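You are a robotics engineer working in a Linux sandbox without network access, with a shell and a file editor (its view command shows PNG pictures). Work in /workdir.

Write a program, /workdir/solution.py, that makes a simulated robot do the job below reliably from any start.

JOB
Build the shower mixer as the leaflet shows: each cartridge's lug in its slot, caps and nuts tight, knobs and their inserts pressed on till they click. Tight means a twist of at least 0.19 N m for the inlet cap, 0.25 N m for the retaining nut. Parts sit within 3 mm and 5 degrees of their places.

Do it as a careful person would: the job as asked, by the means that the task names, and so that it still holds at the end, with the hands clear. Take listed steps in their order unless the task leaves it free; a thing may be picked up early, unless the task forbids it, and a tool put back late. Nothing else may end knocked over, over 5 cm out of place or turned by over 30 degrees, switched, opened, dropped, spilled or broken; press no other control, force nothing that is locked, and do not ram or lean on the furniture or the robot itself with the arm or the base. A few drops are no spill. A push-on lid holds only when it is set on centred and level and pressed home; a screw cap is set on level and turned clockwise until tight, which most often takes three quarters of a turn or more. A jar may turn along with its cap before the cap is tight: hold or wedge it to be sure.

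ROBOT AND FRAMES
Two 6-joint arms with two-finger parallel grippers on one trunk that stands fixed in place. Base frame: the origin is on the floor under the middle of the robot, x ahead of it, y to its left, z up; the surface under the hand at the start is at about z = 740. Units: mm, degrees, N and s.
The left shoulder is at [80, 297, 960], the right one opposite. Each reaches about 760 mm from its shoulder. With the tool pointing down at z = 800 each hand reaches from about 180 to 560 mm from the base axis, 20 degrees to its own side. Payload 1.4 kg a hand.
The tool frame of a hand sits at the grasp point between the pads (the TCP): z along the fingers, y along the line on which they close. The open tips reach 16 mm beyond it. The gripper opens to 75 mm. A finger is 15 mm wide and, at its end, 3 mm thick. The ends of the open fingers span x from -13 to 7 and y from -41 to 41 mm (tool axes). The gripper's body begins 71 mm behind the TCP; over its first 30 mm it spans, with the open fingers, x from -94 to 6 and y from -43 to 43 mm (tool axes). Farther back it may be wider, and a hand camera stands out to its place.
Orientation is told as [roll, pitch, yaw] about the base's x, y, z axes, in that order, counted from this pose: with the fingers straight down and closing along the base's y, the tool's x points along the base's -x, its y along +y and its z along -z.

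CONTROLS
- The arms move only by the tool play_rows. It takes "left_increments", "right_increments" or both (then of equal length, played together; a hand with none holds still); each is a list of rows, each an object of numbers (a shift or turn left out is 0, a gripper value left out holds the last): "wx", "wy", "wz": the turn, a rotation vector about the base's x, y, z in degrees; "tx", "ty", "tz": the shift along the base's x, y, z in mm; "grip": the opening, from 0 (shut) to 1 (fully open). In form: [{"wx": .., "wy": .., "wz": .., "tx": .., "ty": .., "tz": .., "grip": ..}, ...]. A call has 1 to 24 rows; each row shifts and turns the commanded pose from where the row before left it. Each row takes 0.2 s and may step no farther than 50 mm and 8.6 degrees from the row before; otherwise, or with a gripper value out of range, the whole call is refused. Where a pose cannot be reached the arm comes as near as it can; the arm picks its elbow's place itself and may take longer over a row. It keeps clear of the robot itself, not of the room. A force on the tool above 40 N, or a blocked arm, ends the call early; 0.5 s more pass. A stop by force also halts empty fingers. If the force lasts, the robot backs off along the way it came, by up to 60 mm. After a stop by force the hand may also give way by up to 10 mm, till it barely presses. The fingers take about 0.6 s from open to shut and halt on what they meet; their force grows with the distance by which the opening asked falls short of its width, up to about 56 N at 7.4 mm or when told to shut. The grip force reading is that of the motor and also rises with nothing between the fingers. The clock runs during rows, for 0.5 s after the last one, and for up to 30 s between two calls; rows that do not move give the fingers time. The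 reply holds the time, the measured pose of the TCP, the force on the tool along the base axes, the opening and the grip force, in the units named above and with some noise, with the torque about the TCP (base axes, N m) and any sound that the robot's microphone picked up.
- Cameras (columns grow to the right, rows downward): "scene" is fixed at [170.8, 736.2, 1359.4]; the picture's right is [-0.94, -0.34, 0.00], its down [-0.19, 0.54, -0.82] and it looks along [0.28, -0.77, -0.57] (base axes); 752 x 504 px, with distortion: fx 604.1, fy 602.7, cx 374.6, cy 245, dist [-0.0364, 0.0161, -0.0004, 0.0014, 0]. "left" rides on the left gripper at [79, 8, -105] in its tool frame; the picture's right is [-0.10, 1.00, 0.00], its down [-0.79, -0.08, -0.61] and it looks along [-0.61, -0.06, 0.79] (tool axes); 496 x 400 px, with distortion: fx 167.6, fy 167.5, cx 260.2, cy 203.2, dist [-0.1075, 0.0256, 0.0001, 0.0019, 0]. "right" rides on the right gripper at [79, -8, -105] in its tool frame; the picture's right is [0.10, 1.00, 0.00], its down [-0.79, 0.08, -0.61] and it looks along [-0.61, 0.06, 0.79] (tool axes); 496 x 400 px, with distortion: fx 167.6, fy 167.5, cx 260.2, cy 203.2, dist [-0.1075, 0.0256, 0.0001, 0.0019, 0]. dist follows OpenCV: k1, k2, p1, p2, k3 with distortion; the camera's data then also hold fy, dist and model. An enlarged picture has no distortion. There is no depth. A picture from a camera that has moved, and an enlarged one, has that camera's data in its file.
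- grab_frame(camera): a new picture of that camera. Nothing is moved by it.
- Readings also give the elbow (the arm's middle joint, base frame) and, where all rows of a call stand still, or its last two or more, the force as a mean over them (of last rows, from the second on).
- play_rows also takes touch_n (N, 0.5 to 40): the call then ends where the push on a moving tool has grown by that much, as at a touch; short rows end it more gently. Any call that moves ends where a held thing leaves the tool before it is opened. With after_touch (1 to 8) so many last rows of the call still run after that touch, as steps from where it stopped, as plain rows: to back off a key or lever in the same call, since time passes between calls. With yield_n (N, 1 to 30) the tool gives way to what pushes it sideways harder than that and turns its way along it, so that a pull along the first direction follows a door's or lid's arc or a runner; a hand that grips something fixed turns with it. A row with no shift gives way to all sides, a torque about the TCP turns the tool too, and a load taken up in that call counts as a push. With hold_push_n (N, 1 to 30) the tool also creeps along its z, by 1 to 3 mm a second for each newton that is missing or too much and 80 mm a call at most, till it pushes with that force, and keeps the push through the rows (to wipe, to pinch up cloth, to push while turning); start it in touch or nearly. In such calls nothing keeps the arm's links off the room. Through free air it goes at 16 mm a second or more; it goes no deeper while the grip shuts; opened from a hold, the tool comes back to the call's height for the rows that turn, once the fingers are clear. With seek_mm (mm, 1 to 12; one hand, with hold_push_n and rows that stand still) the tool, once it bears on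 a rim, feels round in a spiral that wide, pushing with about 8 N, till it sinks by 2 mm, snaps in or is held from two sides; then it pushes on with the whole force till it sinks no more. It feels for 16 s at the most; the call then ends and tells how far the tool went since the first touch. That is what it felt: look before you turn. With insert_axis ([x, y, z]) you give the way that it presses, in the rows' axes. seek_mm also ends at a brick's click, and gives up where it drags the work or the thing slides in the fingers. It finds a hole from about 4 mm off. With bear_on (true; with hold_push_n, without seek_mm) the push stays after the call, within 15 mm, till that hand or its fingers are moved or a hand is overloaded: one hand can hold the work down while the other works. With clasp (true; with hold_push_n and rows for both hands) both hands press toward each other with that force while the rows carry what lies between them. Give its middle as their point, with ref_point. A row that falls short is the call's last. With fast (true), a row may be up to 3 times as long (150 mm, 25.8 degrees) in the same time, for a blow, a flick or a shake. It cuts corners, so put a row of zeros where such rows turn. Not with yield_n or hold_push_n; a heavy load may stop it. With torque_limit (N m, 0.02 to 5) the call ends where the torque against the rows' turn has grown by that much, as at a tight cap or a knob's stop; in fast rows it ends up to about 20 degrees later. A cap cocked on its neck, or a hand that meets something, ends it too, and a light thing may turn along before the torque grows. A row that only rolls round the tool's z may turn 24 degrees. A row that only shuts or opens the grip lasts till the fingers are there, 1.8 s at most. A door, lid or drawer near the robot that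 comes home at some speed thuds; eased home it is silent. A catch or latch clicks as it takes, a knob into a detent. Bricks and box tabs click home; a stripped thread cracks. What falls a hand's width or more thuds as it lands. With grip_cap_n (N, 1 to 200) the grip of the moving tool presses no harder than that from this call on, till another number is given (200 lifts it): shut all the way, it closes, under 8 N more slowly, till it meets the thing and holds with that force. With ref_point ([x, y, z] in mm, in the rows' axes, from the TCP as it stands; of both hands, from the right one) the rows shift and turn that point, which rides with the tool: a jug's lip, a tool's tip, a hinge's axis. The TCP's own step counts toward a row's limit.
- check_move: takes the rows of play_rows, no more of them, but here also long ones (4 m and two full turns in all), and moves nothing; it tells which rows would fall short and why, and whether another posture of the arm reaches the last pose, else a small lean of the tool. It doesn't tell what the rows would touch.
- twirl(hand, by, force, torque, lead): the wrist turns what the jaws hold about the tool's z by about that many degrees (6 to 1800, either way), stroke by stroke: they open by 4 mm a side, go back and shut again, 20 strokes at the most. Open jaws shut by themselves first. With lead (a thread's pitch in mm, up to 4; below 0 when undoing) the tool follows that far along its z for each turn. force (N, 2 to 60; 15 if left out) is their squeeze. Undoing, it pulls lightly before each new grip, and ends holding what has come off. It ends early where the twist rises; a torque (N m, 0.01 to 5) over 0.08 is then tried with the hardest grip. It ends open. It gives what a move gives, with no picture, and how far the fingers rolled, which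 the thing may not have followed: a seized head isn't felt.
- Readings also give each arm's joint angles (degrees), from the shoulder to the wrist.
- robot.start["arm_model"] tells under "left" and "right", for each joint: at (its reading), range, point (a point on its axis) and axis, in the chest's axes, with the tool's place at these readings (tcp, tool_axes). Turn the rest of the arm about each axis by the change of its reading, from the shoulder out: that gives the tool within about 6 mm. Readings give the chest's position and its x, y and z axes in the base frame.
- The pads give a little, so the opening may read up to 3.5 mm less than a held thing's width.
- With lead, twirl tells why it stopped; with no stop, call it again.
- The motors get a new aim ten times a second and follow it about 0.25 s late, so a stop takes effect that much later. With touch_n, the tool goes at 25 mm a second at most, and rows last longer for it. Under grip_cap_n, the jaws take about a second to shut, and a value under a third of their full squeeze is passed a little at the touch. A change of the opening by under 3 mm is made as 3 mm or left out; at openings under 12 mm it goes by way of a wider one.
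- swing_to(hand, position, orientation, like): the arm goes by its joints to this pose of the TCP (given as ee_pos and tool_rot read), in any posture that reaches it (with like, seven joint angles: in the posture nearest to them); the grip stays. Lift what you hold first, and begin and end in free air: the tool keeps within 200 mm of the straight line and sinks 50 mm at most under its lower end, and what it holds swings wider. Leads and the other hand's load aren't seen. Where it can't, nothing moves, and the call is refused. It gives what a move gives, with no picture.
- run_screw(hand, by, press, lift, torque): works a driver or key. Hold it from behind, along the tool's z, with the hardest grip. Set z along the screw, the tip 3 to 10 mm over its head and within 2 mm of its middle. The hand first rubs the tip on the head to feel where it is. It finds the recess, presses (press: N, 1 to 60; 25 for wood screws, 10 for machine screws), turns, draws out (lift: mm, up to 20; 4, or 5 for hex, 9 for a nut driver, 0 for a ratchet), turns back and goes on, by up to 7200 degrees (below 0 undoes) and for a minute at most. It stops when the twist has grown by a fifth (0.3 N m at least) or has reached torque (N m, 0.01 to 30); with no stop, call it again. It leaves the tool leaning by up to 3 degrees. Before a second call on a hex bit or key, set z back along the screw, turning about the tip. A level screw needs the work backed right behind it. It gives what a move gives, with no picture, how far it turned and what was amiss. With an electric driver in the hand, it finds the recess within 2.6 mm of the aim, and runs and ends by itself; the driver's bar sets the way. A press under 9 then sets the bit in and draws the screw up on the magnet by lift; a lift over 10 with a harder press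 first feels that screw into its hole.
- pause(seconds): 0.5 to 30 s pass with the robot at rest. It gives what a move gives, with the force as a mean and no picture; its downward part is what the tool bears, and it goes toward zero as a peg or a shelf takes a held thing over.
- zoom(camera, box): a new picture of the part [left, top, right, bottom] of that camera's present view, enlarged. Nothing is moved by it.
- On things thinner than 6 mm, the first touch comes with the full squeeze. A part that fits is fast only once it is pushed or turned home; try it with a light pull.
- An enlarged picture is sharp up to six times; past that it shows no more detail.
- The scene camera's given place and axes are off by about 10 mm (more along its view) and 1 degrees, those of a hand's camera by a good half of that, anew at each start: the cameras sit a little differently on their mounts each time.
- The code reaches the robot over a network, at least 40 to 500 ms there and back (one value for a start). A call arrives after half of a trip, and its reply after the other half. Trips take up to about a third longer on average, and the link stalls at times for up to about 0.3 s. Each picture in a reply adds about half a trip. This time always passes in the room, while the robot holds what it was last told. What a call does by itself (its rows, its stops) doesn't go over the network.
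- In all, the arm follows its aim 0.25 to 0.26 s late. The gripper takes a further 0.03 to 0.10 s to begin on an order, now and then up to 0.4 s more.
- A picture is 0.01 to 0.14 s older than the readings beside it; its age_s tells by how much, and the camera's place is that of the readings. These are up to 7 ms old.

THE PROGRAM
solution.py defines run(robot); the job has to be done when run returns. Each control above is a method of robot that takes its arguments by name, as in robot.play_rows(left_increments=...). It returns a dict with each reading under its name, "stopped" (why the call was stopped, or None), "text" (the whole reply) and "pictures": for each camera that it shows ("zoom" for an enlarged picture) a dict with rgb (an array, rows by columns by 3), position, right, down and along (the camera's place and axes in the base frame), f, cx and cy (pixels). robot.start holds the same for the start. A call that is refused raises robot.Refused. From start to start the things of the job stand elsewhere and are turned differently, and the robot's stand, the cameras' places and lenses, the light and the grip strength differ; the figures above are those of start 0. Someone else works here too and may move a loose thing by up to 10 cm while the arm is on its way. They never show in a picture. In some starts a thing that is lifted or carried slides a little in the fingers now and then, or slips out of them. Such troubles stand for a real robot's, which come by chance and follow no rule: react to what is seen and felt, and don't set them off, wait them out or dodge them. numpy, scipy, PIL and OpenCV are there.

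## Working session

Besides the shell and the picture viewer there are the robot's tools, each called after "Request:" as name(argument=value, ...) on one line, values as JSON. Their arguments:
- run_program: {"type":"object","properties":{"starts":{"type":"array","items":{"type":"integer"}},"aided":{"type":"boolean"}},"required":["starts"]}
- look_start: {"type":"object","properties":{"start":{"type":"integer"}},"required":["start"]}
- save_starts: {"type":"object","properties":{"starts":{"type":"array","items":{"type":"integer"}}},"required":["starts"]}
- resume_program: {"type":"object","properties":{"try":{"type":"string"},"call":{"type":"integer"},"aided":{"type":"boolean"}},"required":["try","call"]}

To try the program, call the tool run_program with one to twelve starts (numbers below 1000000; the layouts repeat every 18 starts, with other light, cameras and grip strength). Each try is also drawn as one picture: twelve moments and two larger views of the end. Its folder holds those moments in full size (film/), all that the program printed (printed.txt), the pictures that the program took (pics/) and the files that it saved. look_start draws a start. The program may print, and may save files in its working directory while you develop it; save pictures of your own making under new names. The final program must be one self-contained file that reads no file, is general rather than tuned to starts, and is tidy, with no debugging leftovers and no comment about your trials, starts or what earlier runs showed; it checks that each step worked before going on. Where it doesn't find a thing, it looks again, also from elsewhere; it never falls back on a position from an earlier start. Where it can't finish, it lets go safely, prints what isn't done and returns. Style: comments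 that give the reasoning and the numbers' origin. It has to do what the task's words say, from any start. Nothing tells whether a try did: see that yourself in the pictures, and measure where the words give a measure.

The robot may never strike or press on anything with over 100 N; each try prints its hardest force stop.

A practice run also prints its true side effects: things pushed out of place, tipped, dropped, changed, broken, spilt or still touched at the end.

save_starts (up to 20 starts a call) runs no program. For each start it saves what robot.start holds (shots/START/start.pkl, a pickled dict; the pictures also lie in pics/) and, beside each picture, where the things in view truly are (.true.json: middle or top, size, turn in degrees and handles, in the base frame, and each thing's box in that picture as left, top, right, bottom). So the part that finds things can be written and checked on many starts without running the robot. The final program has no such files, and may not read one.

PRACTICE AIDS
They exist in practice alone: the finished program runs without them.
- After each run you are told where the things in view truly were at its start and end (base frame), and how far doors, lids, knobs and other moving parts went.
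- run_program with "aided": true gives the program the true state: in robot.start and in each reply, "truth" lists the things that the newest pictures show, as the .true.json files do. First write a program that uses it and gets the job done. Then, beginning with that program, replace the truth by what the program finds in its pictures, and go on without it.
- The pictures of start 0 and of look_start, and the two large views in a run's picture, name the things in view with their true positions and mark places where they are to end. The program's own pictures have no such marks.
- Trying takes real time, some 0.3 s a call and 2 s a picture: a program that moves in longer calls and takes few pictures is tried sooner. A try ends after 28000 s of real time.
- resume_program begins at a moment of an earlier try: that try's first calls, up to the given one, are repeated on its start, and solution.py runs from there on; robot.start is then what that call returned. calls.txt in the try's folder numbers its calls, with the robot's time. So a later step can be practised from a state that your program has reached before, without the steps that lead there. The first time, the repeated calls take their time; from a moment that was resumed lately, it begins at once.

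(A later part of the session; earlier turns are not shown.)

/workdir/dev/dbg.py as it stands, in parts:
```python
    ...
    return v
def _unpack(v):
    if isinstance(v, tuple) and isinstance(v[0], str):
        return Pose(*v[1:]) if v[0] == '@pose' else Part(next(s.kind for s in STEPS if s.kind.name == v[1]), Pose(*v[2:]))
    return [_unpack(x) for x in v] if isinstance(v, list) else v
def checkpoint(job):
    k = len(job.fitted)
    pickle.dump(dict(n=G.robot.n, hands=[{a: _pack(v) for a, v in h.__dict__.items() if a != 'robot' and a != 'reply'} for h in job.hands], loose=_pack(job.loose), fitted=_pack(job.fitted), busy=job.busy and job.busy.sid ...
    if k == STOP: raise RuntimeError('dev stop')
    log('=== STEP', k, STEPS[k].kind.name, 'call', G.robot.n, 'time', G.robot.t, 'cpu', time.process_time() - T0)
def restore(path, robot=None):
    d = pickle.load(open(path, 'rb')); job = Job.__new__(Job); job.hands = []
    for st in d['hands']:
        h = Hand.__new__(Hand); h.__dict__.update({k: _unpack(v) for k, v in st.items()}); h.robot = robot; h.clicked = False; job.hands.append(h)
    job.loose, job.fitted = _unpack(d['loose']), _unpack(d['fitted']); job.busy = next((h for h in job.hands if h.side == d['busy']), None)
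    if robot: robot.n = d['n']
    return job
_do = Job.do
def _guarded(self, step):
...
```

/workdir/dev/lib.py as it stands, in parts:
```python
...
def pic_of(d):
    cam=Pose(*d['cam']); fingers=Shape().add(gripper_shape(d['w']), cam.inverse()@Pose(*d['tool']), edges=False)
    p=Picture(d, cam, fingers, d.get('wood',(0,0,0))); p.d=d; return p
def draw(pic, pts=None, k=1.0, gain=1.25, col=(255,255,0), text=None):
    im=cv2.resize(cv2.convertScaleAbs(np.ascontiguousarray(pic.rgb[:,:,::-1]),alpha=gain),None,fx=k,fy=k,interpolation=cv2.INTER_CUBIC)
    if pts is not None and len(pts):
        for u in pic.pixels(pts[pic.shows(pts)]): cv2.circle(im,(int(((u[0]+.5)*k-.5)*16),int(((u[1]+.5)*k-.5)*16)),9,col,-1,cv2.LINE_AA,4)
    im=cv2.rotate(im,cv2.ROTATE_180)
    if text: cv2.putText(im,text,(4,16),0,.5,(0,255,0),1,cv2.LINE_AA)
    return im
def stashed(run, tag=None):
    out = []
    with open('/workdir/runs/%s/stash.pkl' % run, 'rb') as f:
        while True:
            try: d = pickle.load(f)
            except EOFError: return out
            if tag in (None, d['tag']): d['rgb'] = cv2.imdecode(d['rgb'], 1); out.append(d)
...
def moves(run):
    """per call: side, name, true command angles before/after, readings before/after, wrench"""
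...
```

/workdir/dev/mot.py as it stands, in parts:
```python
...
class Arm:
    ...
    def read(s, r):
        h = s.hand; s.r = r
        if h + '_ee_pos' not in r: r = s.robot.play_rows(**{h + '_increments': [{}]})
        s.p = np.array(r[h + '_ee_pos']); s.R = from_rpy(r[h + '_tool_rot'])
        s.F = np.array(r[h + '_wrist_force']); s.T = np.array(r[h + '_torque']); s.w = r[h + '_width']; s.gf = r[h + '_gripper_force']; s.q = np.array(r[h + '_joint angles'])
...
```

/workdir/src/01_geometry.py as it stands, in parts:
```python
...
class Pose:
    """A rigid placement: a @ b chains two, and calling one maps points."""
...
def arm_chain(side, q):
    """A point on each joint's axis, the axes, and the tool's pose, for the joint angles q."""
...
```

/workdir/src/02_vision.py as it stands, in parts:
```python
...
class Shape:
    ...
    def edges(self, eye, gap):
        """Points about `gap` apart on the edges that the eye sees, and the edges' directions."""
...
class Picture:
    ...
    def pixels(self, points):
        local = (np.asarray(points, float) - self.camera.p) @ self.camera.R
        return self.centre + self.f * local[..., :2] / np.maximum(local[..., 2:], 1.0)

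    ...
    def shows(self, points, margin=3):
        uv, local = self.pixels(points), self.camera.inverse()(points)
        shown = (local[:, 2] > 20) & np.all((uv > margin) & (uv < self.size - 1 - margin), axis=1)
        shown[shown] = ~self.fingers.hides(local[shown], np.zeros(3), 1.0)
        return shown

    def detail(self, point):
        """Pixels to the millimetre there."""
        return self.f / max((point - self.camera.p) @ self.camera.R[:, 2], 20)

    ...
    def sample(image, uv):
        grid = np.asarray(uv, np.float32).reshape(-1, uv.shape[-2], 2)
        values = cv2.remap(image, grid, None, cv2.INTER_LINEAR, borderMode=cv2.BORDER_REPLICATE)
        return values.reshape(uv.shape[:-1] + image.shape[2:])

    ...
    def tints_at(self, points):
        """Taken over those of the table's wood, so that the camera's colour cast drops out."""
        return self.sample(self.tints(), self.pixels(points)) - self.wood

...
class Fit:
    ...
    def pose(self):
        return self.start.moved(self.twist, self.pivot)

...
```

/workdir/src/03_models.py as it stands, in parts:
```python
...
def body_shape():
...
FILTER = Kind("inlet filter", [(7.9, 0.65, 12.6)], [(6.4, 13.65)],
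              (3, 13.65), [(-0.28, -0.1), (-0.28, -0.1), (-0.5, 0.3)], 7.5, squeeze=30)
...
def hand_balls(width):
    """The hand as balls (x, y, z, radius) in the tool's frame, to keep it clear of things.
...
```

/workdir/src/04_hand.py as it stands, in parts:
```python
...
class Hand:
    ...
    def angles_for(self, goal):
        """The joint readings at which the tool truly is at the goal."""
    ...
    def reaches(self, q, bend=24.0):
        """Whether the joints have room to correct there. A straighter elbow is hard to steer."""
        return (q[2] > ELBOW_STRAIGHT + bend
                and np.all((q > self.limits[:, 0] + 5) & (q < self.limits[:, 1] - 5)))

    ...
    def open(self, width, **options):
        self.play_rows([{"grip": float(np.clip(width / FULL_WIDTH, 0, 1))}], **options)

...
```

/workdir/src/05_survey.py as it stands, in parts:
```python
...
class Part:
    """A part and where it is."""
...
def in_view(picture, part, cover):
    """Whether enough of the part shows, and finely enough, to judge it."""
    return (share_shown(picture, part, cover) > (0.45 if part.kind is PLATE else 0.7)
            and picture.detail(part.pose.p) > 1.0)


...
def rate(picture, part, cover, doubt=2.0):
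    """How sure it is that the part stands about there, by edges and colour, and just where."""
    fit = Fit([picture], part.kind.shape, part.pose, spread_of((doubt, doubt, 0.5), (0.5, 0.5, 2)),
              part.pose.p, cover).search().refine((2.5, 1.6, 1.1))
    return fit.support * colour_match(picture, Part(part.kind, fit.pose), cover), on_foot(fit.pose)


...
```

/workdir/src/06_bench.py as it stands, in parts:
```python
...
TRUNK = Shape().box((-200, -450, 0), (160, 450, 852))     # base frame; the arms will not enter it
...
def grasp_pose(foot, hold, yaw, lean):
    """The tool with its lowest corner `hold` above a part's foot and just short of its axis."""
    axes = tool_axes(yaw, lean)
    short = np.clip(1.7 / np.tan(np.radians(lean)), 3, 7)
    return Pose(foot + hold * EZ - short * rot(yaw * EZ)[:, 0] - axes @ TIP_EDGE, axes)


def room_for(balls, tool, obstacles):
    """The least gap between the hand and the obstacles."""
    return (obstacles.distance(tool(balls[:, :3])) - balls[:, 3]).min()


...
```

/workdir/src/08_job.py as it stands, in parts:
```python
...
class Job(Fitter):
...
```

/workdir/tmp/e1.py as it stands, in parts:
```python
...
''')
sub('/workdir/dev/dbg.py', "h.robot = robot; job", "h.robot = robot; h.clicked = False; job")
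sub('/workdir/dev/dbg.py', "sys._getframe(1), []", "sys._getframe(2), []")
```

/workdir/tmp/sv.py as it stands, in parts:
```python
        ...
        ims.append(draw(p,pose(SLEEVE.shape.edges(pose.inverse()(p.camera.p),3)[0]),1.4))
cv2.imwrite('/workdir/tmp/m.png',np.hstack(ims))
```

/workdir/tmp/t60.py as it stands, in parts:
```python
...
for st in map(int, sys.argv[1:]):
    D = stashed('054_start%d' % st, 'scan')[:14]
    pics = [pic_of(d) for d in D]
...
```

```bash
cd /workdir && for s in 6 7 9 11 15 16 17; do echo "--- $s"; awk '/=== STEP 6/,/=== STEP 8/' runs/055_start$s/log.txt | grep ' push\| lug\|TROUBLE\|inspect\|STOP\|WIG' | sed 's/T \[[0-9]*, [-0-9]*,/T/; s/False//; s/ push \([0-9]*\) \[[^,]*,[^,]*, \([0-9.]*\)\] \[[^]]*\] */ push \1 \2 /; s/ lug \([-0-9.]*\) \([0-9.]*\) \[[^,]*,[^,]*,/ lug \1 \2/; s/ WIG.*T/ WIG/; s/ inspect.*T/ insp/' | cut -c1-70 | head -30 | paste -sd'|' | fold -w 2000; done
```

```text
--- 6
 WIG 60.0]/38.0/2| push 16 35.8 9.0 T 34.0]/38.0/1| insp 34.0]/38.0/1| lug -18.55 0.0 34.96] 33.39 T 34.0]/38.0/1|TROUBLE the thermostatic cartridge is not between the fingers T 52.0]/| insp 52.0]/35.0/1| lug -19.0 0.01 52.15] 51.73 T 52.0]/36.0/0| lug -168.4 0.31 50.75] 49.97 T 49.0]/-64.0/1| lug -165.98 0.83 49.64] 50.54 T 49.0]/-75.0/1| lug -179.6 0.84 49.38] 50.09 T 49.0]/-88.0/1| push 16 26.23 9.0 T 26.0]/-88.0/1| lug -175.02 0.87 28.13] 27.04 T 26.0]/-88.0/1| insp 26.0]/-88.0/1| WIG 53.0]/-15.0/1| push 16 44.5 9.0 T 44.0]/-15.0/1| insp 44.0]/-15.0/1| lug -110.58 0.38 45.15] 44.78 T 45.0]/-15.0/1|TROUBLE the diverter cartridge is not between the fingers T -1.0]/26.0| insp -1.0]/26.0/76| insp -1.0]/26.0/76
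--- 7
 WIG 60.0]/-67.0/1| push 16 51.63 8.9 T 51.0]/-67.0/1| push 22 33.97 8.9 T 33.0]/-67.0/1| insp 33.0]/-67.0/1| lug -158.9 0.81 33.57] 33.72 T 33.0]/-67.0/1| lug -177.03 0.84 39.32] 36.51 T 38.0]/-86.0/1| lug -178.56 0.86 39.16] 36.4 T 38.0]/-87.0/0| push 16 22.53 8.9 T 26.0]/-87.0/0| lug -177.8 0.92 26.82] 23.63 T 26.0]/-87.0/0| insp 26.0]/-87.0/0| WIG 61.0]/-114.0/1| push 16 46.18 8.9 T 45.0]/-114.0/1| insp 45.0]/-114.0/1| lug 156.51 0.64 45.46] 44.43 T 45.0]/-114.0/1| lug 179.21 0.64 53.62] 50.38 T 53.0]/-91.0/0| push 16 35.8 8.9 T 38.0]/-91.0/0| lug 177.11 0.82 39.07] 35.0 T 38.0]/-91.0/0| insp 38.0]/-91.0/0
--- 9
 WIG 52.0]/103.0/2| push 16 39.95 8.8 T 38.0]/103.0/1| insp 38.0]/103.0/1| lug -20.34 0.01 38.72] 37.28 T 38.0]/103.0/1| lug -87.11 0.01 36.97] 38.25 T 36.0]/4.0/1| lug 177.61 0.56 35.42] 36.14 T 34.0]/-88.0/1| lug -176.64 0.83 45.6] 40.21 T 43.0]/-86.0/4| lug -179.69 0.81 45.91] 40.19 T 43.0]/-88.0/4| push 16 34.33 9.2 T 39.0]/-88.0/3| lug -179.22 0.83 40.45] 35.47 T 39.0]/-88.0/3| push 22 34.84 9.2 T 38.0]/-88.0/3| lug -179.02 0.84 39.59] 34.65 T 38.0]/-88.0/3| push 28 22.03 9.2 T 26.0]/-88.0/2| lug -174.96 0.41 24.07] 21.65 T 26.0]/-88.0/2| insp 26.0]/-88.0/2| lug -176.95 0.9 28.75] 28.49 T 26.0]/-88.0/2| push 16 28.27 8.8 T 26.0]/-88.0/2| lug -177.24 0.91 28.57] 28.37 T 26.0]/-88.0/2| push 22 28.47 8.8 T 26.0]/-88.0/2| lug -176.71 0.9 28.6] 28.35 T 26.0]/-88.0/2| push 28 28.49 8.8 T 26.0]/-88.0/2| lug -176.81 0.9 28.75] 28.33 T 26.0]/-88.0/2|  STOP left stopped in row 10 (left hand): the arm was blocked; the co| push 33 27.17 8.8 T 26.0]/-88.0/1| lug -176.17 0.91 28.62] 28.13 T 26.0]/-88.0/1|  STOP left stopped in row 8 (left hand): the arm was blocked; the com| push 37 27.36 8.8 T 26.0]/-88.0/2| lug -177.25 0.9 28.78] 28.33 T 26.0]/-88.0/2| insp 26.0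]/-88.0/2| WIG 61.0]/145.0/1
--- 11
 WIG 52.0]/-177.0/1| push 16 43.62 9.0 T 43.0]/-177.0/0| insp 43.0]/-177.0/0| lug 94.61 0.6 43.33] 41.36 T 43.0]/-177.0/0| lug 173.37 0.78 42.8] 42.49 T 42.0]/-97.0/0| lug 177.12 0.8 42.78] 42.09 T 42.0]/-92.0/1| lug 178.94 0.8 42.81] 42.03 T 42.0]/-90.0/1| push 16 26.06 9.2 T 26.0]/-90.0/1| lug -178.47 0.92 27.98] 25.72 T 26.0]/-90.0/1| insp 26.0]/-90.0/1| WIG 52.0]/80.0/2| push 16 47.04 9.0 T 45.0]/80.0/1| insp 45.0]/80.0/1| lug 22.46 0.0 45.62] 45.4 T 45.0]/80.0/1|TROUBLE the diverter cartridge is not between the fingers T 42.0]/128.| insp 42.0]/129.0/105| insp 42.0]/129.0/105
--- 15
 WIG 60.0]/156.0/2| push 16 54.64 9.0 T 54.0]/156.0/0| push 22 38.04 9.0 T 36.0]/156.0/0| insp 36.0]/156.0/0| lug 73.1 0.31 37.11] 36.31 T 36.0]/156.0/1| lug 165.03 0.67 36.2] 37.07 T 35.0]/-106.0/1| lug 177.27 0.85 35.76] 34.4 T 35.0]/-93.0/1| lug 179.02 0.86 35.44] 34.3 T 35.0]/-91.0/1| push 16 25.04 9.2 T 26.0]/-91.0/1| lug 178.18 0.91 28.31] 24.95 T 26.0]/-91.0/1| push 22 24.46 9.2 T 26.0]/-91.0/1| lug 179.81 0.91 27.04] 24.91 T 26.0]/-91.0/1| insp 26.0]/-91.0/1| WIG 53.0]/-98.0/1| push 16 46.33 9.0 T 45.0]/-98.0/1| insp 45.0]/-98.0/1|TROUBLE the left arm does not get where it is sent T 42.0]/-98.0/5| insp 43.0]/-97.0/5|  STOP left stopped in row 2 (left hand): the arm was blocked (hand on|TROUBLE the left arm was stopped on its way T 43.0]/-97.0/5| insp 43.0]/-97.0/5| lug 173.17 0.68 44.05] 43.91 T 43.0]/-96.0/2| lug -6.42 0.19 47.82] 64.23 T 64.0]/-90.0/1| lug -76.13 0.0 53.54] 53.96 T 63.0]/175.0/3|TROUBLE the diverter cartridge is not between the fingers T -5.0]/102.
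--- 16
 WIG 60.0]/-108.0/1| push 16 39.19 9.1 T 38.0]/-107.0/0| insp 38.0]/-107.0/0|  STOP left stopped in row 2 (left hand): the force on the tool passed|TROUBLE the left arm was stopped on its way T 36.0]/-109.0/3| insp 36.0]/-109.0/3| lug 160.26 0.83 37.5] 37.71 T 36.0]/-109.0/2| lug 177.15 0.84 37.44] 33.11 T 36.0]/-93.0/2| lug 179.67 0.84 37.25] 33.03 T 36.0]/-90.0/1| push 16 22.38 9.1 T 26.0]/-90.0/2| lug -179.6 0.91 28.76] 22.43 T 26.0]/-90.0/2| push 22 21.51 9.1 T 26.0]/-90.0/1| lug -177.9 0.93 26.93] 22.34 T 26.0]/-90.0/1| insp 26.0]/-90.0/1| WIG 60.0]/166.0/2| push 16 48.06 8.7 T 47.0]/167.0/1| insp 47.0]/167.0/1| lug 22.29 0.0 48.35] 47.88 T 47.0]/167.0/1| lug -177.05 0.28 48.09] 49.94 T 47.0]/-94.0/1| lug 174.29 0.61 47.89] 50.22 T 47.0]/-96.0/2| lug 179.03 0.59 47.68] 50.0 T 47.0]/-92.0/1| push 16 41.17 9.1 T 38.0]/-92.0/1| lug 176.59 0.75 39.43] 41.08 T 38.0]/-92.0/1| insp 38.0]/-92.0/1
--- 17
 WIG 60.0]/50.0/2| push 16 47.08 9.1 T 47.0]/50.0/0| insp 47.0]/50.0/0| lug -18.03 0.0 46.96] 47.26 T 47.0]/50.0/0| lug -81.27 0.04 45.74] 47.87 T 44.0]/-48.0/1| lug 124.06 0.65 44.01] 45.6 T 43.0]/-145.0/2| lug 178.31 0.84 42.73] 44.75 T 42.0]/-91.0/1| push 16 28.34 9.0 T 26.0]/-91.0/1| lug -178.13 0.88 28.41] 28.68 T 26.0]/-91.0/1| push 22 28.23 9.0 T 26.0]/-91.0/1| lug -177.76 0.88 28.39] 28.54 T 26.0]/-91.0/1| push 28 28.21 9.0 T 26.0]/-91.0/1| lug -177.81 0.88 28.4] 28.49 T 26.0]/-91.0/1|  STOP left stopped in row 9 (left hand): the arm was blocked; the com| push 33 27.29 9.0 T 26.0]/-91.0/1| lug -177.63 0.87 28.63] 28.56 T 26.0]/-91.0/1|  STOP left stopped in row 8 (left hand): the arm was blocked; the com| push 37 26.76 9.0 T 26.0]/-91.0/1| lug -177.65 0.87 28.74] 28.55 T 26.0]/-91.0/1| insp 26.0]/-91.0/1| WIG 53.0]/173.0/2| push 16 48.77 9.0 T 48.0]/173.0/1| insp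 48.0]/173.0/1| lug 17.72 0.06 48.57] 48.35 T 48.0]/173.0/0| lug -179.93 0.52 47.67] 50.51 T 47.0]/-89.0/1| push 16 45.98 8.8 T 43.0]/-89.0/1| lug 178.37 0.49 43.22] 45.83 T 43.0]/-89.0/1| push 22 40.57 8.8 T 38.0]/-89.0/1| lug 82.11 0.16 39.09] 41.08 T 38.0]/-89.0/1| insp 38.0]/-89.0/1
```

```bash
cd /workdir && sed -n 52,76p runs/055_start13/log.txt | cut -c1-260; grep -n 'force' runs/055_start13/log.txt | cut -c1-250 | head; grep -n 'force' runs/055_start16/log.txt | cut -c1-250 | head -3
```

```text
   steered 3 [-0.53, -0.45, -1.06] 1.1
 down [0.79, 0.49, 1.19, -0.38, 0.92, 0.46] [0.1, -0.7, -0.5]
 shut 14.6 28.5
 hold 0.75 0.75 [-0.02, -0.0, -0.18, 0.0, -0.02, -0.0] 14.6
 fix right 0.66 1522 [-1.95, -1.33, 2.41, 0.37, -0.18, -0.16]
 hold 0.7 0.7 [0.19, -0.09, -0.29, 0.0, -0.0, -0.0] 14.6
    [s8]
   steered 4 [0.51, 0.32, 0.52] 0.48
 fix right 0.64 1284 [-0.94, 0.79, 0.4, 0.29, -0.35, 0.17]
 hold 0.69 0.68 [-0.01, 0.04, 0.08, 0.0, -0.0, -0.0] 14.6
    [s9]
 hover [0.3, -0.65, 0.0] 5.12 0.68
   steered 2 [0.45, 0.37, 0.83] 0.64
 swept [-0.77, -0.18, 49.09] [0.07, 1.44, 0.06, -0.71, 0.0, 0.01] T [570, 134, 26.0]/121.0/0 [571, -54, 48.0]/-139.0/2
 fix right 0.6 1204 [-0.58, 0.6, -0.78, 0.18, -0.21, 0.17]
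 SET check valve 0 [-0.61, -0.66, -3.4] beyond -3.12 [-0.7, -0.2, 2.7] 1.0 T [570, 134, 26.0]/121.0/0 [571, -54, 48.0]/-139.0/2
 WIG [-0.26, -0.31, -3.38] beyond -2.89 [-0.6, -0.3, 2.5] 1.04 T [570, 134, 26.0]/121.0/0 [571, -54, 48.0]/-139.0/2
 dropped 0.0
  STOP right stopped in row 10 (right hand): the force on the tool passed its limit at 41 N (the readings are from after the stop); the commanded pose is now the measured one [1.8, 0.3, 1.4] [-0.05, -0.03, 0.03]
TROUBLE the right arm was stopped on its way T [570, 134, 26.0]/121.0/0 [570, -54, 26.0]/-139.0/0
  STOP right stopped in row 8 (right hand): the arm was blocked (hand on something outside); the commanded pose is now the measured one [-4.5, -1.9, -7.6] [0.03, -0.31, -0.06]
TROUBLE the right arm was stopped on its way T [570, 134, 26.0]/121.0/0 [570, -54, 26.0]/-139.0/0
  STOP right stopped in row 7 (right hand): the arm was blocked (hand on something outside); the commanded pose is now the measured one [0.3, 0.7, -0.9] [-0.25, -0.2, -0.22]
TROUBLE the right arm was stopped on its way T [570, 134, 26.0]/121.0/0 [570, -54, 26.0]/-139.0/0
  STOP right stopped in row 8 (right hand): the arm was blocked (hand on something outside); the commanded pose is now the measured one [-5.0, -1.3, -6.1] [-0.1, -0.32, -0.14]
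70:  STOP right stopped in row 10 (right hand): the force on the tool passed its limit at 41 N (the readings are from after the stop); the commanded pose is now the measured one [1.8, 0.3, 1.4] [-0.05, -0.03, 0.03]
78:  STOP right stopped in row 7 (right hand): the force on the tool passed its limit at 42 N (the readings are from after the stop); the commanded pose is now the measured one [-1.7, -1.3, -2.8] [0.04, -0.1, -0.01]
875:  STOP left stopped in row 7 (left hand): the force on the tool passed its limit at 40 N (the readings are from after the stop); the commanded pose is now the measured one [0.4, 0.0, 0.2] [0.02, 0.04, -0.02]
1039:  STOP right stopped in row 8 (right hand): the force on the tool passed its limit at 74 N (the readings are from after the stop); the commanded pose is now the measured one [0.3, 1.0, 0.6] [0.04, 0.02, 0.03]
336:  STOP left stopped in row 2 (left hand): the force on the tool passed its limit at 40 N (the readings are from after the stop); the commanded pose is now the measured one [1.3, 1.8, 1.0] [-0.07, -0.03, 0.02]
```

```bash
cd /workdir && cat > tmp/t61.py <<'EOF'
exec(open('/workdir/dev/lib.py').read())
run=sys.argv[1]; lim=int(sys.argv[2])
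M=moves(run); k=0
for i,m in enumerate(M):
    if m['r']['stopped'] and 'torque' not in m['r']['stopped'] and 'twist' not in m['r']['stopped']:
        k+=1
        if k>lim: break
        for mm in M[i-int(sys.argv[3]):i+1]:
            r=mm['r']; s=mm['side']
            print(mm['n'],s,'<'.join(mm['names'][1:5]),mm['rows'],'q',mm['q1'].round(0),'pos',np.round(r[s+'_ee_pos']),np.round(r[s+'_tool_rot']),'w',r[s+'_width'],'F',mm['F'][:3].round(0),(r['stopped'] or '')[:60])
        print()
EOF
python3 tmp/t61.py 055_start13 2 3; python3 tmp/t61.py 055_start16 1 6;  python3 tmp/t61.py 055_start15 1 3; sed -n 330,336p runs/055_start16/log.txt | cut -c1-150;  sed -n 361,376p runs/055_start15/log.txt | cut -c1-150
```

```text
125 right open<let_go<bring<do 1 q [26. 53. 66. 28.  2.  1.] pos [566. -45. 821.] [  1. -32.  27.] w 11.2 F [ 1.  0. -1.] 
126 right play<play_angles<follow<slide 3 q [26. 53. 66. 28.  2.  1.] pos [566. -46. 823.] [  2. -32.  27.] w 11.2 F [  1.   2. -11.] 
127 right open<look_on<inspect<do 1 q [26. 54. 65. 29.  2.  1.] pos [566. -46. 822.] [  1. -32.  27.] w 11.2 F [  2.  -0. -10.] 
128 right play<play_angles<go<travel 12 q [26. 63. 47. 45.  2.  2.] pos [570. -45. 821.] [  1. -26.  28.] w 11.2 F [2. 0. 1.] stopped in row 10 (right hand): the force on the tool passed

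129 right open<recover<do<_guarded 1 q [26. 62. 48. 44.  2.  2.] pos [569. -45. 820.] [  1. -26.  28.] w 11.3 F [ 2.  2. -3.] 
130 right play<play_angles<follow<slide 7 q [26. 65. 42. 50.  2.  2.] pos [569. -47. 822.] [  1. -24.  28.] w 11.3 F [  1.   2. -16.] 
131 right open<look_on<inspect<do 1 q [26. 65. 41. 50.  2.  2.] pos [569. -46. 823.] [  1. -24.  28.] w 11.3 F [  5.   2. -14.] 
132 right play<play_angles<go<travel 9 q [26. 64. 43. 48.  2.  2.] pos [570. -44. 821.] [  1. -25.  28.] w 11.3 F [-4. -2. -8.] stopped in row 8 (right hand): the arm was blocked (hand on 

638 left play<play_angles<inch<steer 3 q [-31.  45.  72.  34.   8.  11.] pos [522.  42. 858.] [  2. -29. -18.] w 24.7 F [-6. 15. 17.] 
639 left play<play_angles<inch<steer 3 q [-31.  45.  72.  34.   8.  12.] pos [522.  41. 857.] [  1. -29. -18.] w 24.3 F [-6. 16. 18.] 
640 left play<play_angles<inch<steer 3 q [-31.  45.  72.  34.   7.  12.] pos [521.  40. 857.] [  1. -29. -18.] w 24.3 F [-7. 19. 22.] 
641 left play<play_angles<inch<steer 2 q [-31.  45.  72.  34.   7.  12.] pos [521.  39. 856.] [  1. -29. -18.] w 23.9 F [-8. 22. 24.] 
642 left play<play_angles<inch<steer 2 q [-31.  45.  72.  34.   7.  12.] pos [521.  38. 856.] [  0. -29. -18.] w 23.9 F [-8. 22. 26.] 
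643 left play<play_angles<inch<steer 2 q [-31.  45.  72.  34.   7.  12.] pos [520.  38. 852.] [  0. -29. -18.] w 23.6 F [-9. 25. 28.] 
644 left play<play_angles<inch<steer 2 q [-31.  45.  72.  36.  10.  11.] pos [520.  47. 856.] [  4. -29. -19.] w 25.8 F [1. 2. 1.] stopped in row 2 (left hand): the force on the tool passed i

642 left play<play_angles<go<travel 8 q [-30.  41.  81.  28.   8.  12.] pos [518.  57. 855.] [  1. -32. -15.] w 23.8 F [ 5. 23.  9.] 
644 left play<play_angles<inch<steer 3 q [-30.  42.  78.  30.   9.  13.] pos [518.  56. 854.] [  2. -30. -16.] w 23.5 F [ 0. 27. 14.] 
645 left play<play_angles<inch<steer 2 q [-30.  42.  78.  31.   9.  13.] pos [517.  54. 854.] [  2. -30. -16.] w 23.2 F [-0. 30. 16.] 
646 left play<play_angles<inch<steer 2 q [-31.  42.  78.  32.  14.  12.] pos [520.  67. 856.] [  8. -30. -18.] w 25.8 F [1. 3. 2.] stopped in row 2 (left hand): the arm was blocked (hand on s

 push 16 [1.5, 0.03, 39.19] [-1.5, -0.4, -5.2] False 9.1 T [518, 27, 38.0]/-107.0/0
 fix right 0.65 1442 [-0.22, -0.59, 0.63, -0.01, 0.33, -0.23]
 inspect 0.68 [0.72, 1.2, 10.99] 1.5 T [518, 27, 38.0]/-107.0/0
    [s45]
TURN left 30 20.74 -79.26
 fix left 0.65 1498 [-0.97, -2.53, 0.5, -0.05, 0.06, -0.02]
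  STOP left stopped in row 2 (left hand): the force on the tool passed its limit at 40 N (the readings are from after the stop); the commanded pose is
 fix right 0.63 1692 [-0.78, -1.32, -0.21, -0.08, 0.49, -0.04]
 inspect 0.66 [-0.03, 0.4, 6.42] 0.16 T [518, 53, 45.0]/-98.0/1
    [s55]
TURN left 30 24.5 -75.5
 fix left 0.61 1493 [-1.67, -3.49, -0.14, -0.33, 0.45, -0.37]
   UNSTEERED [-3.92, -8.59, -5.32] 1.42
TROUBLE the left arm does not get where it is sent T [519, 51, 42.0]/-98.0/5
 fix left 0.27 1520 [-3.88, -3.36, 0.7, -0.44, 1.07, -0.43]
    [s56]
 fix left 0.63 741 [-4.26, -10.52, -0.57, -0.73, 0.26, -0.7]
 inspect 0.57 [-2.42, 2.55, 8.14] 7.33 T [519, 51, 43.0]/-97.0/5
    [s57]
TURN left 30 24.6 -75.4
 fix left 0.61 1438 [-0.19, -3.3, 0.71, -0.6, 0.29, -0.45]
  STOP left stopped in row 2 (left hand): the arm was blocked (hand on something outside); the commanded pose is now the measured one [1.3, 2.8, 2.2] 
TROUBLE the left arm was stopped on its way T [519, 51, 43.0]/-97.0/5
```

```bash
cd /workdir && sed -n 70,92p runs/055_start11/log.txt | cut -c1-170; sed -n 127,140p runs/055_start11/log.txt | cut -c1-170; sed -n 80,84p runs/055_start6/log.txt | cut -c1-170; cat > tmp/ck.py <<'EOF'
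exec(open('/workdir/dev/lib.py').read())
import os
_src = open('/workdir/dev/dbg.py').read()
exec(_src[_src.index('def _unpack'):_src.index('def checkpoint')]); exec(_src[_src.index('def restore'):_src.index('_do = Job.do')])
EOF
cat > tmp/t62.py <<'EOF'
exec(open('/workdir/tmp/ck.py').read())
for run,k in (('055_start6',2),('055_start11',3)):
    job=restore('/workdir/runs/%s/ck%d.pkl'%(run,k))
    print(run,[(p.kind.name[:8],p.pose.p[:2].round().tolist()) for p in job.loose])
    for part in [p for p in job.loose if p.kind is FILTER]:
        obstacles=job.obstacles([part])
        for hand in job.hands:
            for lean in (15,20,30,40):
                heading=hand.heading(part.pose.p); out=[]
                for d in (0,-30,30,-60,60):
                    tool=grasp_pose(part.pose.p,FILTER.hold,heading+d,lean); q=hand.angles_for(tool); b=hand_balls(FILTER.opening)
                    out.append('%d/%.0f/%.0f'%(hand.reaches(q),room_for(b,tool,obstacles),room_for(b,arm_chain(hand.side,q)[2],TRUNK)))
                print(part.pose.p[:2].round(),hand.side,lean,hand.angles_for(grasp_pose(part.pose.p,FILTER.hold,heading,lean)).round(),out)
EOF
python3 tmp/t62.py
```

```text
 WIG [-0.91, 0.36, -2.61] beyond -2.69 [-2.8, -1.0, 2.6] 1.58 T [520, -53, 48.0]/-146.0/2 [520, 134, 26.0]/136.0/0
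 dropped 0.0
 fix right 0.67 1383 [-0.41, -2.16, 0.1, 0.43, 0.67, -0.07]
 depth 0.16 [0.0, -94.0, 26.0] T [520, -54, 26.0]/-143.0/0 [520, 134, 26.0]/136.0/0
=== STEP 2 inlet filter call 155 time 232.8 cpu 76.02
PICK inlet filter [149.71, 254.14, 0.0] left 35 -19.79 -19.59 3.22
  gone? inlet filter 0.26 [149.71, 254.14, 0.0]
  seen anew inlet filter 0.66 [122.79, 238.3, 0.0]
MOVED
PICK inlet filter [122.79, 238.3, 0.0] left 35 -1.38 -19.59 4.14
  gone? inlet filter 0.3 [122.79, 238.3, 0.0]
  seen anew inlet filter 0.53 [135.2, 333.02, 0.0]
MOVED
PICK inlet filter [135.2, 333.02, 0.0] left 47 52.96 -19.59 6.67
 see inlet filter 0.34 [-9.78, 18.95, -1.98, -2.05, 0.36, 0.3]
    [s10]
  seen anew inlet filter 0.65 [134.67, 264.58, 0.0]
MOVED
PICK inlet filter [134.67, 264.58, 0.0] left 35 11.25 -19.59 2.01
  gone? inlet filter 0.29 [134.67, 264.58, 0.0]
  seen anew inlet filter 0.42 [129.82, 227.02, 0.0]
MOVED
CRASH Traceback (most recent call last):
=== STEP 4 inlet cap call 178 time 289.4 cpu 83.27
PICK inlet cap [-17.51, -250.93, 0.0] right 40 11.9 44.61 2.24
 fix right 0.65 1295 [0.03, 2.31, -1.43, -0.5, -0.73, 0.1]
 see inlet cap 0.11 [-1.53, 13.02, 4.48, 3.19, -0.05, 6.58]
    [s11]
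 fix right 0.65 1282 [2.08, 0.25, -0.38, -0.41, -0.74, -0.1]
  seen anew inlet cap 0.71 [50.15, -280.13, 0.0]
MOVED
PICK inlet cap [-100.62, -258.49, 0.0] right 40 13.51 44.61 1.63
 fix right 0.63 1333 [-1.22, 2.28, 0.65, -0.47, -0.19, 0.14]
 see inlet cap 0.68 [-3.99, -0.21, 0.53, -0.44, -0.52, 2.29]
    [s12]
 see inlet cap 0.65 [-0.78, -0.95, -0.61, -0.31, -0.57, 0.0]
    [s13]
 dropped 0.0
 fix right 0.66 1406 [-0.63, -2.86, -0.89, 0.46, 0.88, -0.03]
 depth 0.12 [0.0, -94.0, 25.5] T [520, -4, 26.0]/87.0/0 [520, 184, 26.0]/150.0/0
=== STEP 2 inlet filter call 143 time 200.8 cpu 78.14
CRASH Traceback (most recent call last):
055_start6 [('face pla', [-119.0, -1.0]), ('thermost', [-66.0, 223.0]), ('diverter', [66.0, 123.0]), ('trim sle', [-201.0, 99.0]), ('retainin', [-153.0, 286.0]), ('flow kno', [36.0, -210.0]), ('temperat', [-46.0, 287.0]), ('trim sle', [-181.0, -273.0]), ('retainin', [-203.0, -145.0]), ('temperat', [-212.0, 26.0]), ('inlet ca', [-76.0, -277.0]), ('red knob', [-174.0, 219.0]), ('inlet ca', [-198.0, -50.0]), ('inlet fi', [168.0, 230.0]), ('inlet fi', [21.0, 230.0]), ('blue kno', [29.0, -283.0])]
[168. 230.] left 15 [ 3. 86. 14. 66. -3. -3.] ['0/-33/316', '0/-36/327', '0/-25/330', '0/-35/360', '0/-33/364']
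[168. 230.] left 20 [ 3. 86. 14. 60. -4. -3.] ['0/-32/330', '0/-28/338', '0/-24/342', '0/-27/365', '0/-36/372']
[168. 230.] left 30 [ 3. 87. 14. 50. -5. -2.] ['0/-24/360', '0/-14/362', '0/-22/370', '0/-20/375', '0/-37/389']
[168. 230.] left 40 [ 3. 67. 57. 16. -6. -2.] ['1/-10/355', '1/-4/376', '1/-24/373', '0/-30/380', '0/-38/394']
[168. 230.] right 15 [44. 87. 14. 65. -1. -1.] ['0/-31/188', '0/-25/158', '0/-25/235', '0/-42/155', '0/-54/235']
[168. 230.] right 20 [44. 87. 14. 60. -1. -1.] ['0/-31/197', '0/-27/166', '0/-32/244', '0/-39/159', '0/-61/241']
[168. 230.] right 30 [44. 88. 14. 49. -1. -2.] ['0/-30/218', '0/-25/183', '0/-38/260', '0/-19/168', '0/-74/254']
[168. 230.] right 40 [44. 89. 14. 38. -1. -2.] ['0/-32/239', '0/-17/201', '0/-48/273', '0/-5/178', '0/-83/268']
[ 21. 230.] left 15 [ 3. 53. 77. 35. -3. -4.] ['1/17/239', '1/36/256', '1/25/253', '1/-3/300', '1/31/294']
[ 21. 230.] left 20 [ 3. 49. 85. 25. -4. -4.] ['1/16/232', '1/31/250', '1/25/246', '1/-9/297', '1/27/290']
[ 21. 230.] left 30 [  4.  43. 100.   7.  -6.  -4.] ['1/20/219', '1/22/240', '1/28/235', '1/-21/292', '1/19/283']
[ 21. 230.] left 40 [  4.  39. 113. -13.  -7.  -4.] ['1/14/209', '1/12/232', '1/10/225', '1/-31/283', '1/-0/264']
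[ 21. 230.] right 15 [52. 86. 14. 66. -1. -1.] ['0/32/144', '0/22/108', '0/31/189', '0/19/98', '0/18/176']
[ 21. 230.] right 20 [52. 87. 14. 61. -1. -1.] ['0/28/152', '0/22/114', '0/20/196', '0/18/100', '0/8/183']
[ 21. 230.] right 30 [52. 87. 14. 50. -1. -2.] ['0/19/169', '0/26/127', '0/-2/211', '0/22/105', '0/-7/197']
[ 21. 230.] right 40 [52. 89. 14. 39. -1. -2.] ['0/6/187', '0/11/140', '0/-26/226', '0/13/111', '0/-2/213']
055_start11 [('face pla', [-120.0, -12.0]), ('diverter', [88.0, -224.0]), ('trim sle', [-11.0, -191.0]), ('thermost', [-91.0, 257.0]), ('trim sle', [-21.0, 279.0]), ('retainin', [-36.0, 184.0]), ('retainin', [-201.0, 71.0]), ('inlet ca', [-18.0, -251.0]), ('temperat', [-122.0, 168.0]), ('inlet ca', [-100.0, -258.0]), ('temperat', [-238.0, 192.0]), ('red knob', [-168.0, 247.0]), ('blue kno', [-219.0, -224.0]), ('flow kno', [-207.0, -100.0]), ('inlet fi', [130.0, 227.0])]
[130. 227.] left 15 [-3. 85. 14. 67. -0.  1.] ['0/-22/311', '0/-16/326', '0/-11/320', '0/-21/362', '0/-15/352']
[130. 227.] left 20 [-3. 85. 14. 62. -0.  1.] ['0/-12/325', '0/-11/338', '0/-12/332', '0/-15/368', '0/-15/358']
[130. 227.] left 30 [-4. 70. 47. 34. -0.  1.] ['1/-7/332', '0/-9/354', '0/-11/347', '0/-15/382', '0/-15/370']
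[130. 227.] left 40 [-4. 60. 72. 10. -0.  1.] ['1/-7/322', '1/-8/345', '1/-12/337', '0/-24/391', '0/-17/379']
[130. 227.] right 15 [43. 86. 14. 64.  3.  1.] ['0/-13/196', '0/-20/165', '0/-18/246', '0/-19/159', '0/-22/239']
[130. 227.] right 20 [43. 86. 14. 59.  3.  1.] ['0/-13/206', '0/-18/172', '0/-18/255', '0/-12/162', '0/-29/246']
[130. 227.] right 30 [43. 87. 14. 49.  3.  1.] ['0/-13/228', '0/-10/189', '0/-20/269', '0/-9/170', '0/-42/260']
[130. 227.] right 40 [43. 89. 14. 37.  3.  1.] ['0/-15/250', '0/-9/207', '0/-22/284', '0/-12/179', '0/-56/275']
```

```bash
cd /workdir && cat > tmp/t63.py <<'EOF'
exec(open('/workdir/dev/lib.py').read())
ims=[]
for st,false,trues in ((11,(149.7,254),[(-195,190),(-152,-267)]),(6,(168,230),[(-233,-240)])):
    D = stashed('055_start%d' % st, 'scan')[:14]
    pics = [pic_of(d) for d in D]
    for p in [false]+trues:
        part=Part(FILTER,Pose((*p,0)))
        for i,pic in enumerate(pics):
            if in_view(pic,part,body_shape()):
                s,pose=rate(pic,part,body_shape(),3)
                pts=pose(FILTER.patch); print(st,p,i,round(pic.detail(pose.p),2),round(float(s),2),np.median(pic.tints_at(pts),axis=0),pose.p.round(), pic.rgb.shape)
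                if p==false or len(ims)%3: ims.append(draw(pic,pose(FILTER.shape.edges(pic.camera.p-pose.p,2)[0]),text='%d %s'%(st,p)))
w=[cv2.resize(i,(496,400)) for i in ims[:6]]
while len(w)%3: w.append(w[0]*0)
cv2.imwrite('tmp/m.png',np.vstack([np.hstack(w[i:i+3]) for i in range(0,len(w),3)]))
EOF
python3 tmp/t63.py; grep '^found' runs/055_start11/log.txt | head -1 | tr '(' '\n' | grep filter
```

```text
11 (149.7, 254) 4 1.26 0.6 [-0.06 -0.1  -0.04] [150. 254.   0.] (394, 496, 3)
11 (149.7, 254) 5 1.74 0.65 [-0.11 -0.09 -0.02] [148. 254.   0.] (394, 496, 3)
11 (-195, 190) 1 1.13 0.72 [-0.15 -0.16 -0.01] [-196.  191.   -0.] (394, 496, 3)
11 (-195, 190) 3 2.56 0.72 [-0.15 -0.16 -0.02] [-196.  191.    0.] (394, 496, 3)
11 (-152, -267) 8 1.4 0.6 [-0.16 -0.17  0.07] [-154. -269.    0.] (394, 496, 3)
11 (-152, -267) 10 2.38 0.61 [-0.16 -0.17  0.04] [-154. -269.    0.] (394, 496, 3)
6 (168, 230) 5 1.67 0.71 [-0.12 -0.11  0.05] [170. 230.   0.] (394, 496, 3)
6 (-233, -240) 8 1.8 0.61 [-0.16 -0.16  0.06] [-236. -240.    0.] (394, 496, 3)
'inlet filter', 0.72, [-196.0, 191.0]), 
'inlet filter', 0.64, [150.0, 254.0]), 
```

View /workdir/tmp/m.png

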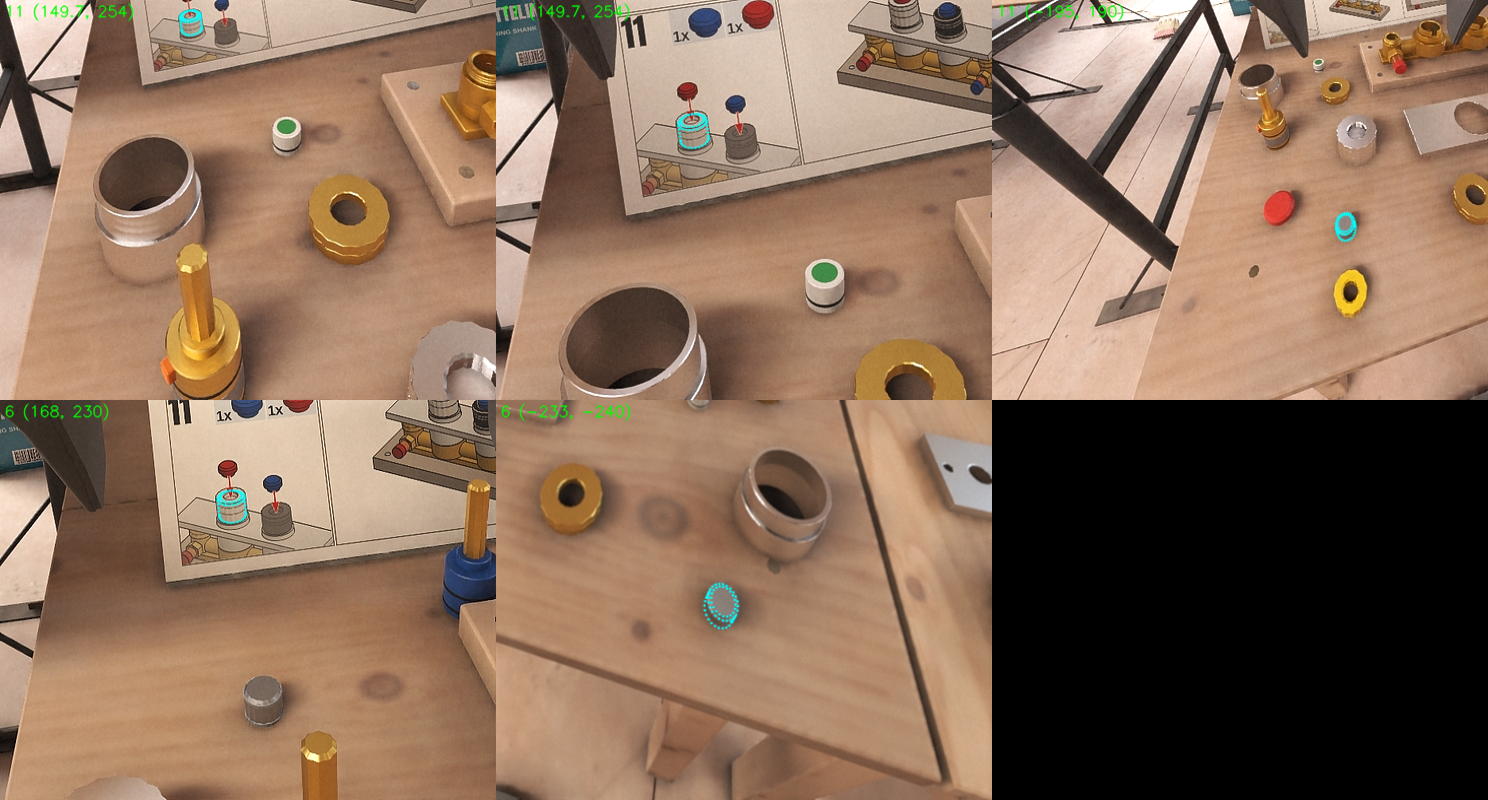

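```bash
cd /workdir && cat > tmp/t64.py <<'EOF'
exec(open('/workdir/dev/lib.py').read())
def top(run):
    D = stashed(run, 'scan')[:14]; pics=[pic_of(d) for d in D]
    X,Y=np.mgrid[260:-320:-2.4,420:-420:-2.4]; P=np.stack([X,Y,0*X],-1).reshape(-1,3)
    im=np.zeros((len(P),3)); best=np.zeros(len(P))
    for p in pics:
        ok=p.shows(P,0); d=ok*p.f/np.maximum((P-p.camera.p)@p.camera.R[:,2],20)
        c=p.sample(p.rgb,p.pixels(P).reshape(X.shape+(2,))).reshape(-1,3); m=d>best; im[m]=c[m]; best[m]=d[m]
    im=np.ascontiguousarray(np.clip(im.reshape(X.shape+(3,))[:,:,::-1]*1.2,0,255).astype(np.uint8))
    px=lambda x,y:(int((420-y)/2.4),int((260-x)/2.4))
    cv2.rectangle(im,px(190,340),px(-285,-340),(0,255,0),1); cv2.rectangle(im,px(260,205),px(108,-205),(0,0,255),1)
    cv2.putText(im,run,(4,236),0,.45,(0,255,255),1); return im
runs=['054_start%d'%s for s in range(6)]+['055_start%d'%s for s in (6,7,9,10,11,12,13,14,15,16,17)]
w=[top(r) for r in runs[1:]]
cv2.imwrite('tmp/m.png',np.vstack([np.hstack(w[i:i+4]) for i in range(0,16,4)]))
EOF
python3 tmp/t64.py
```

```text
(no output)
```

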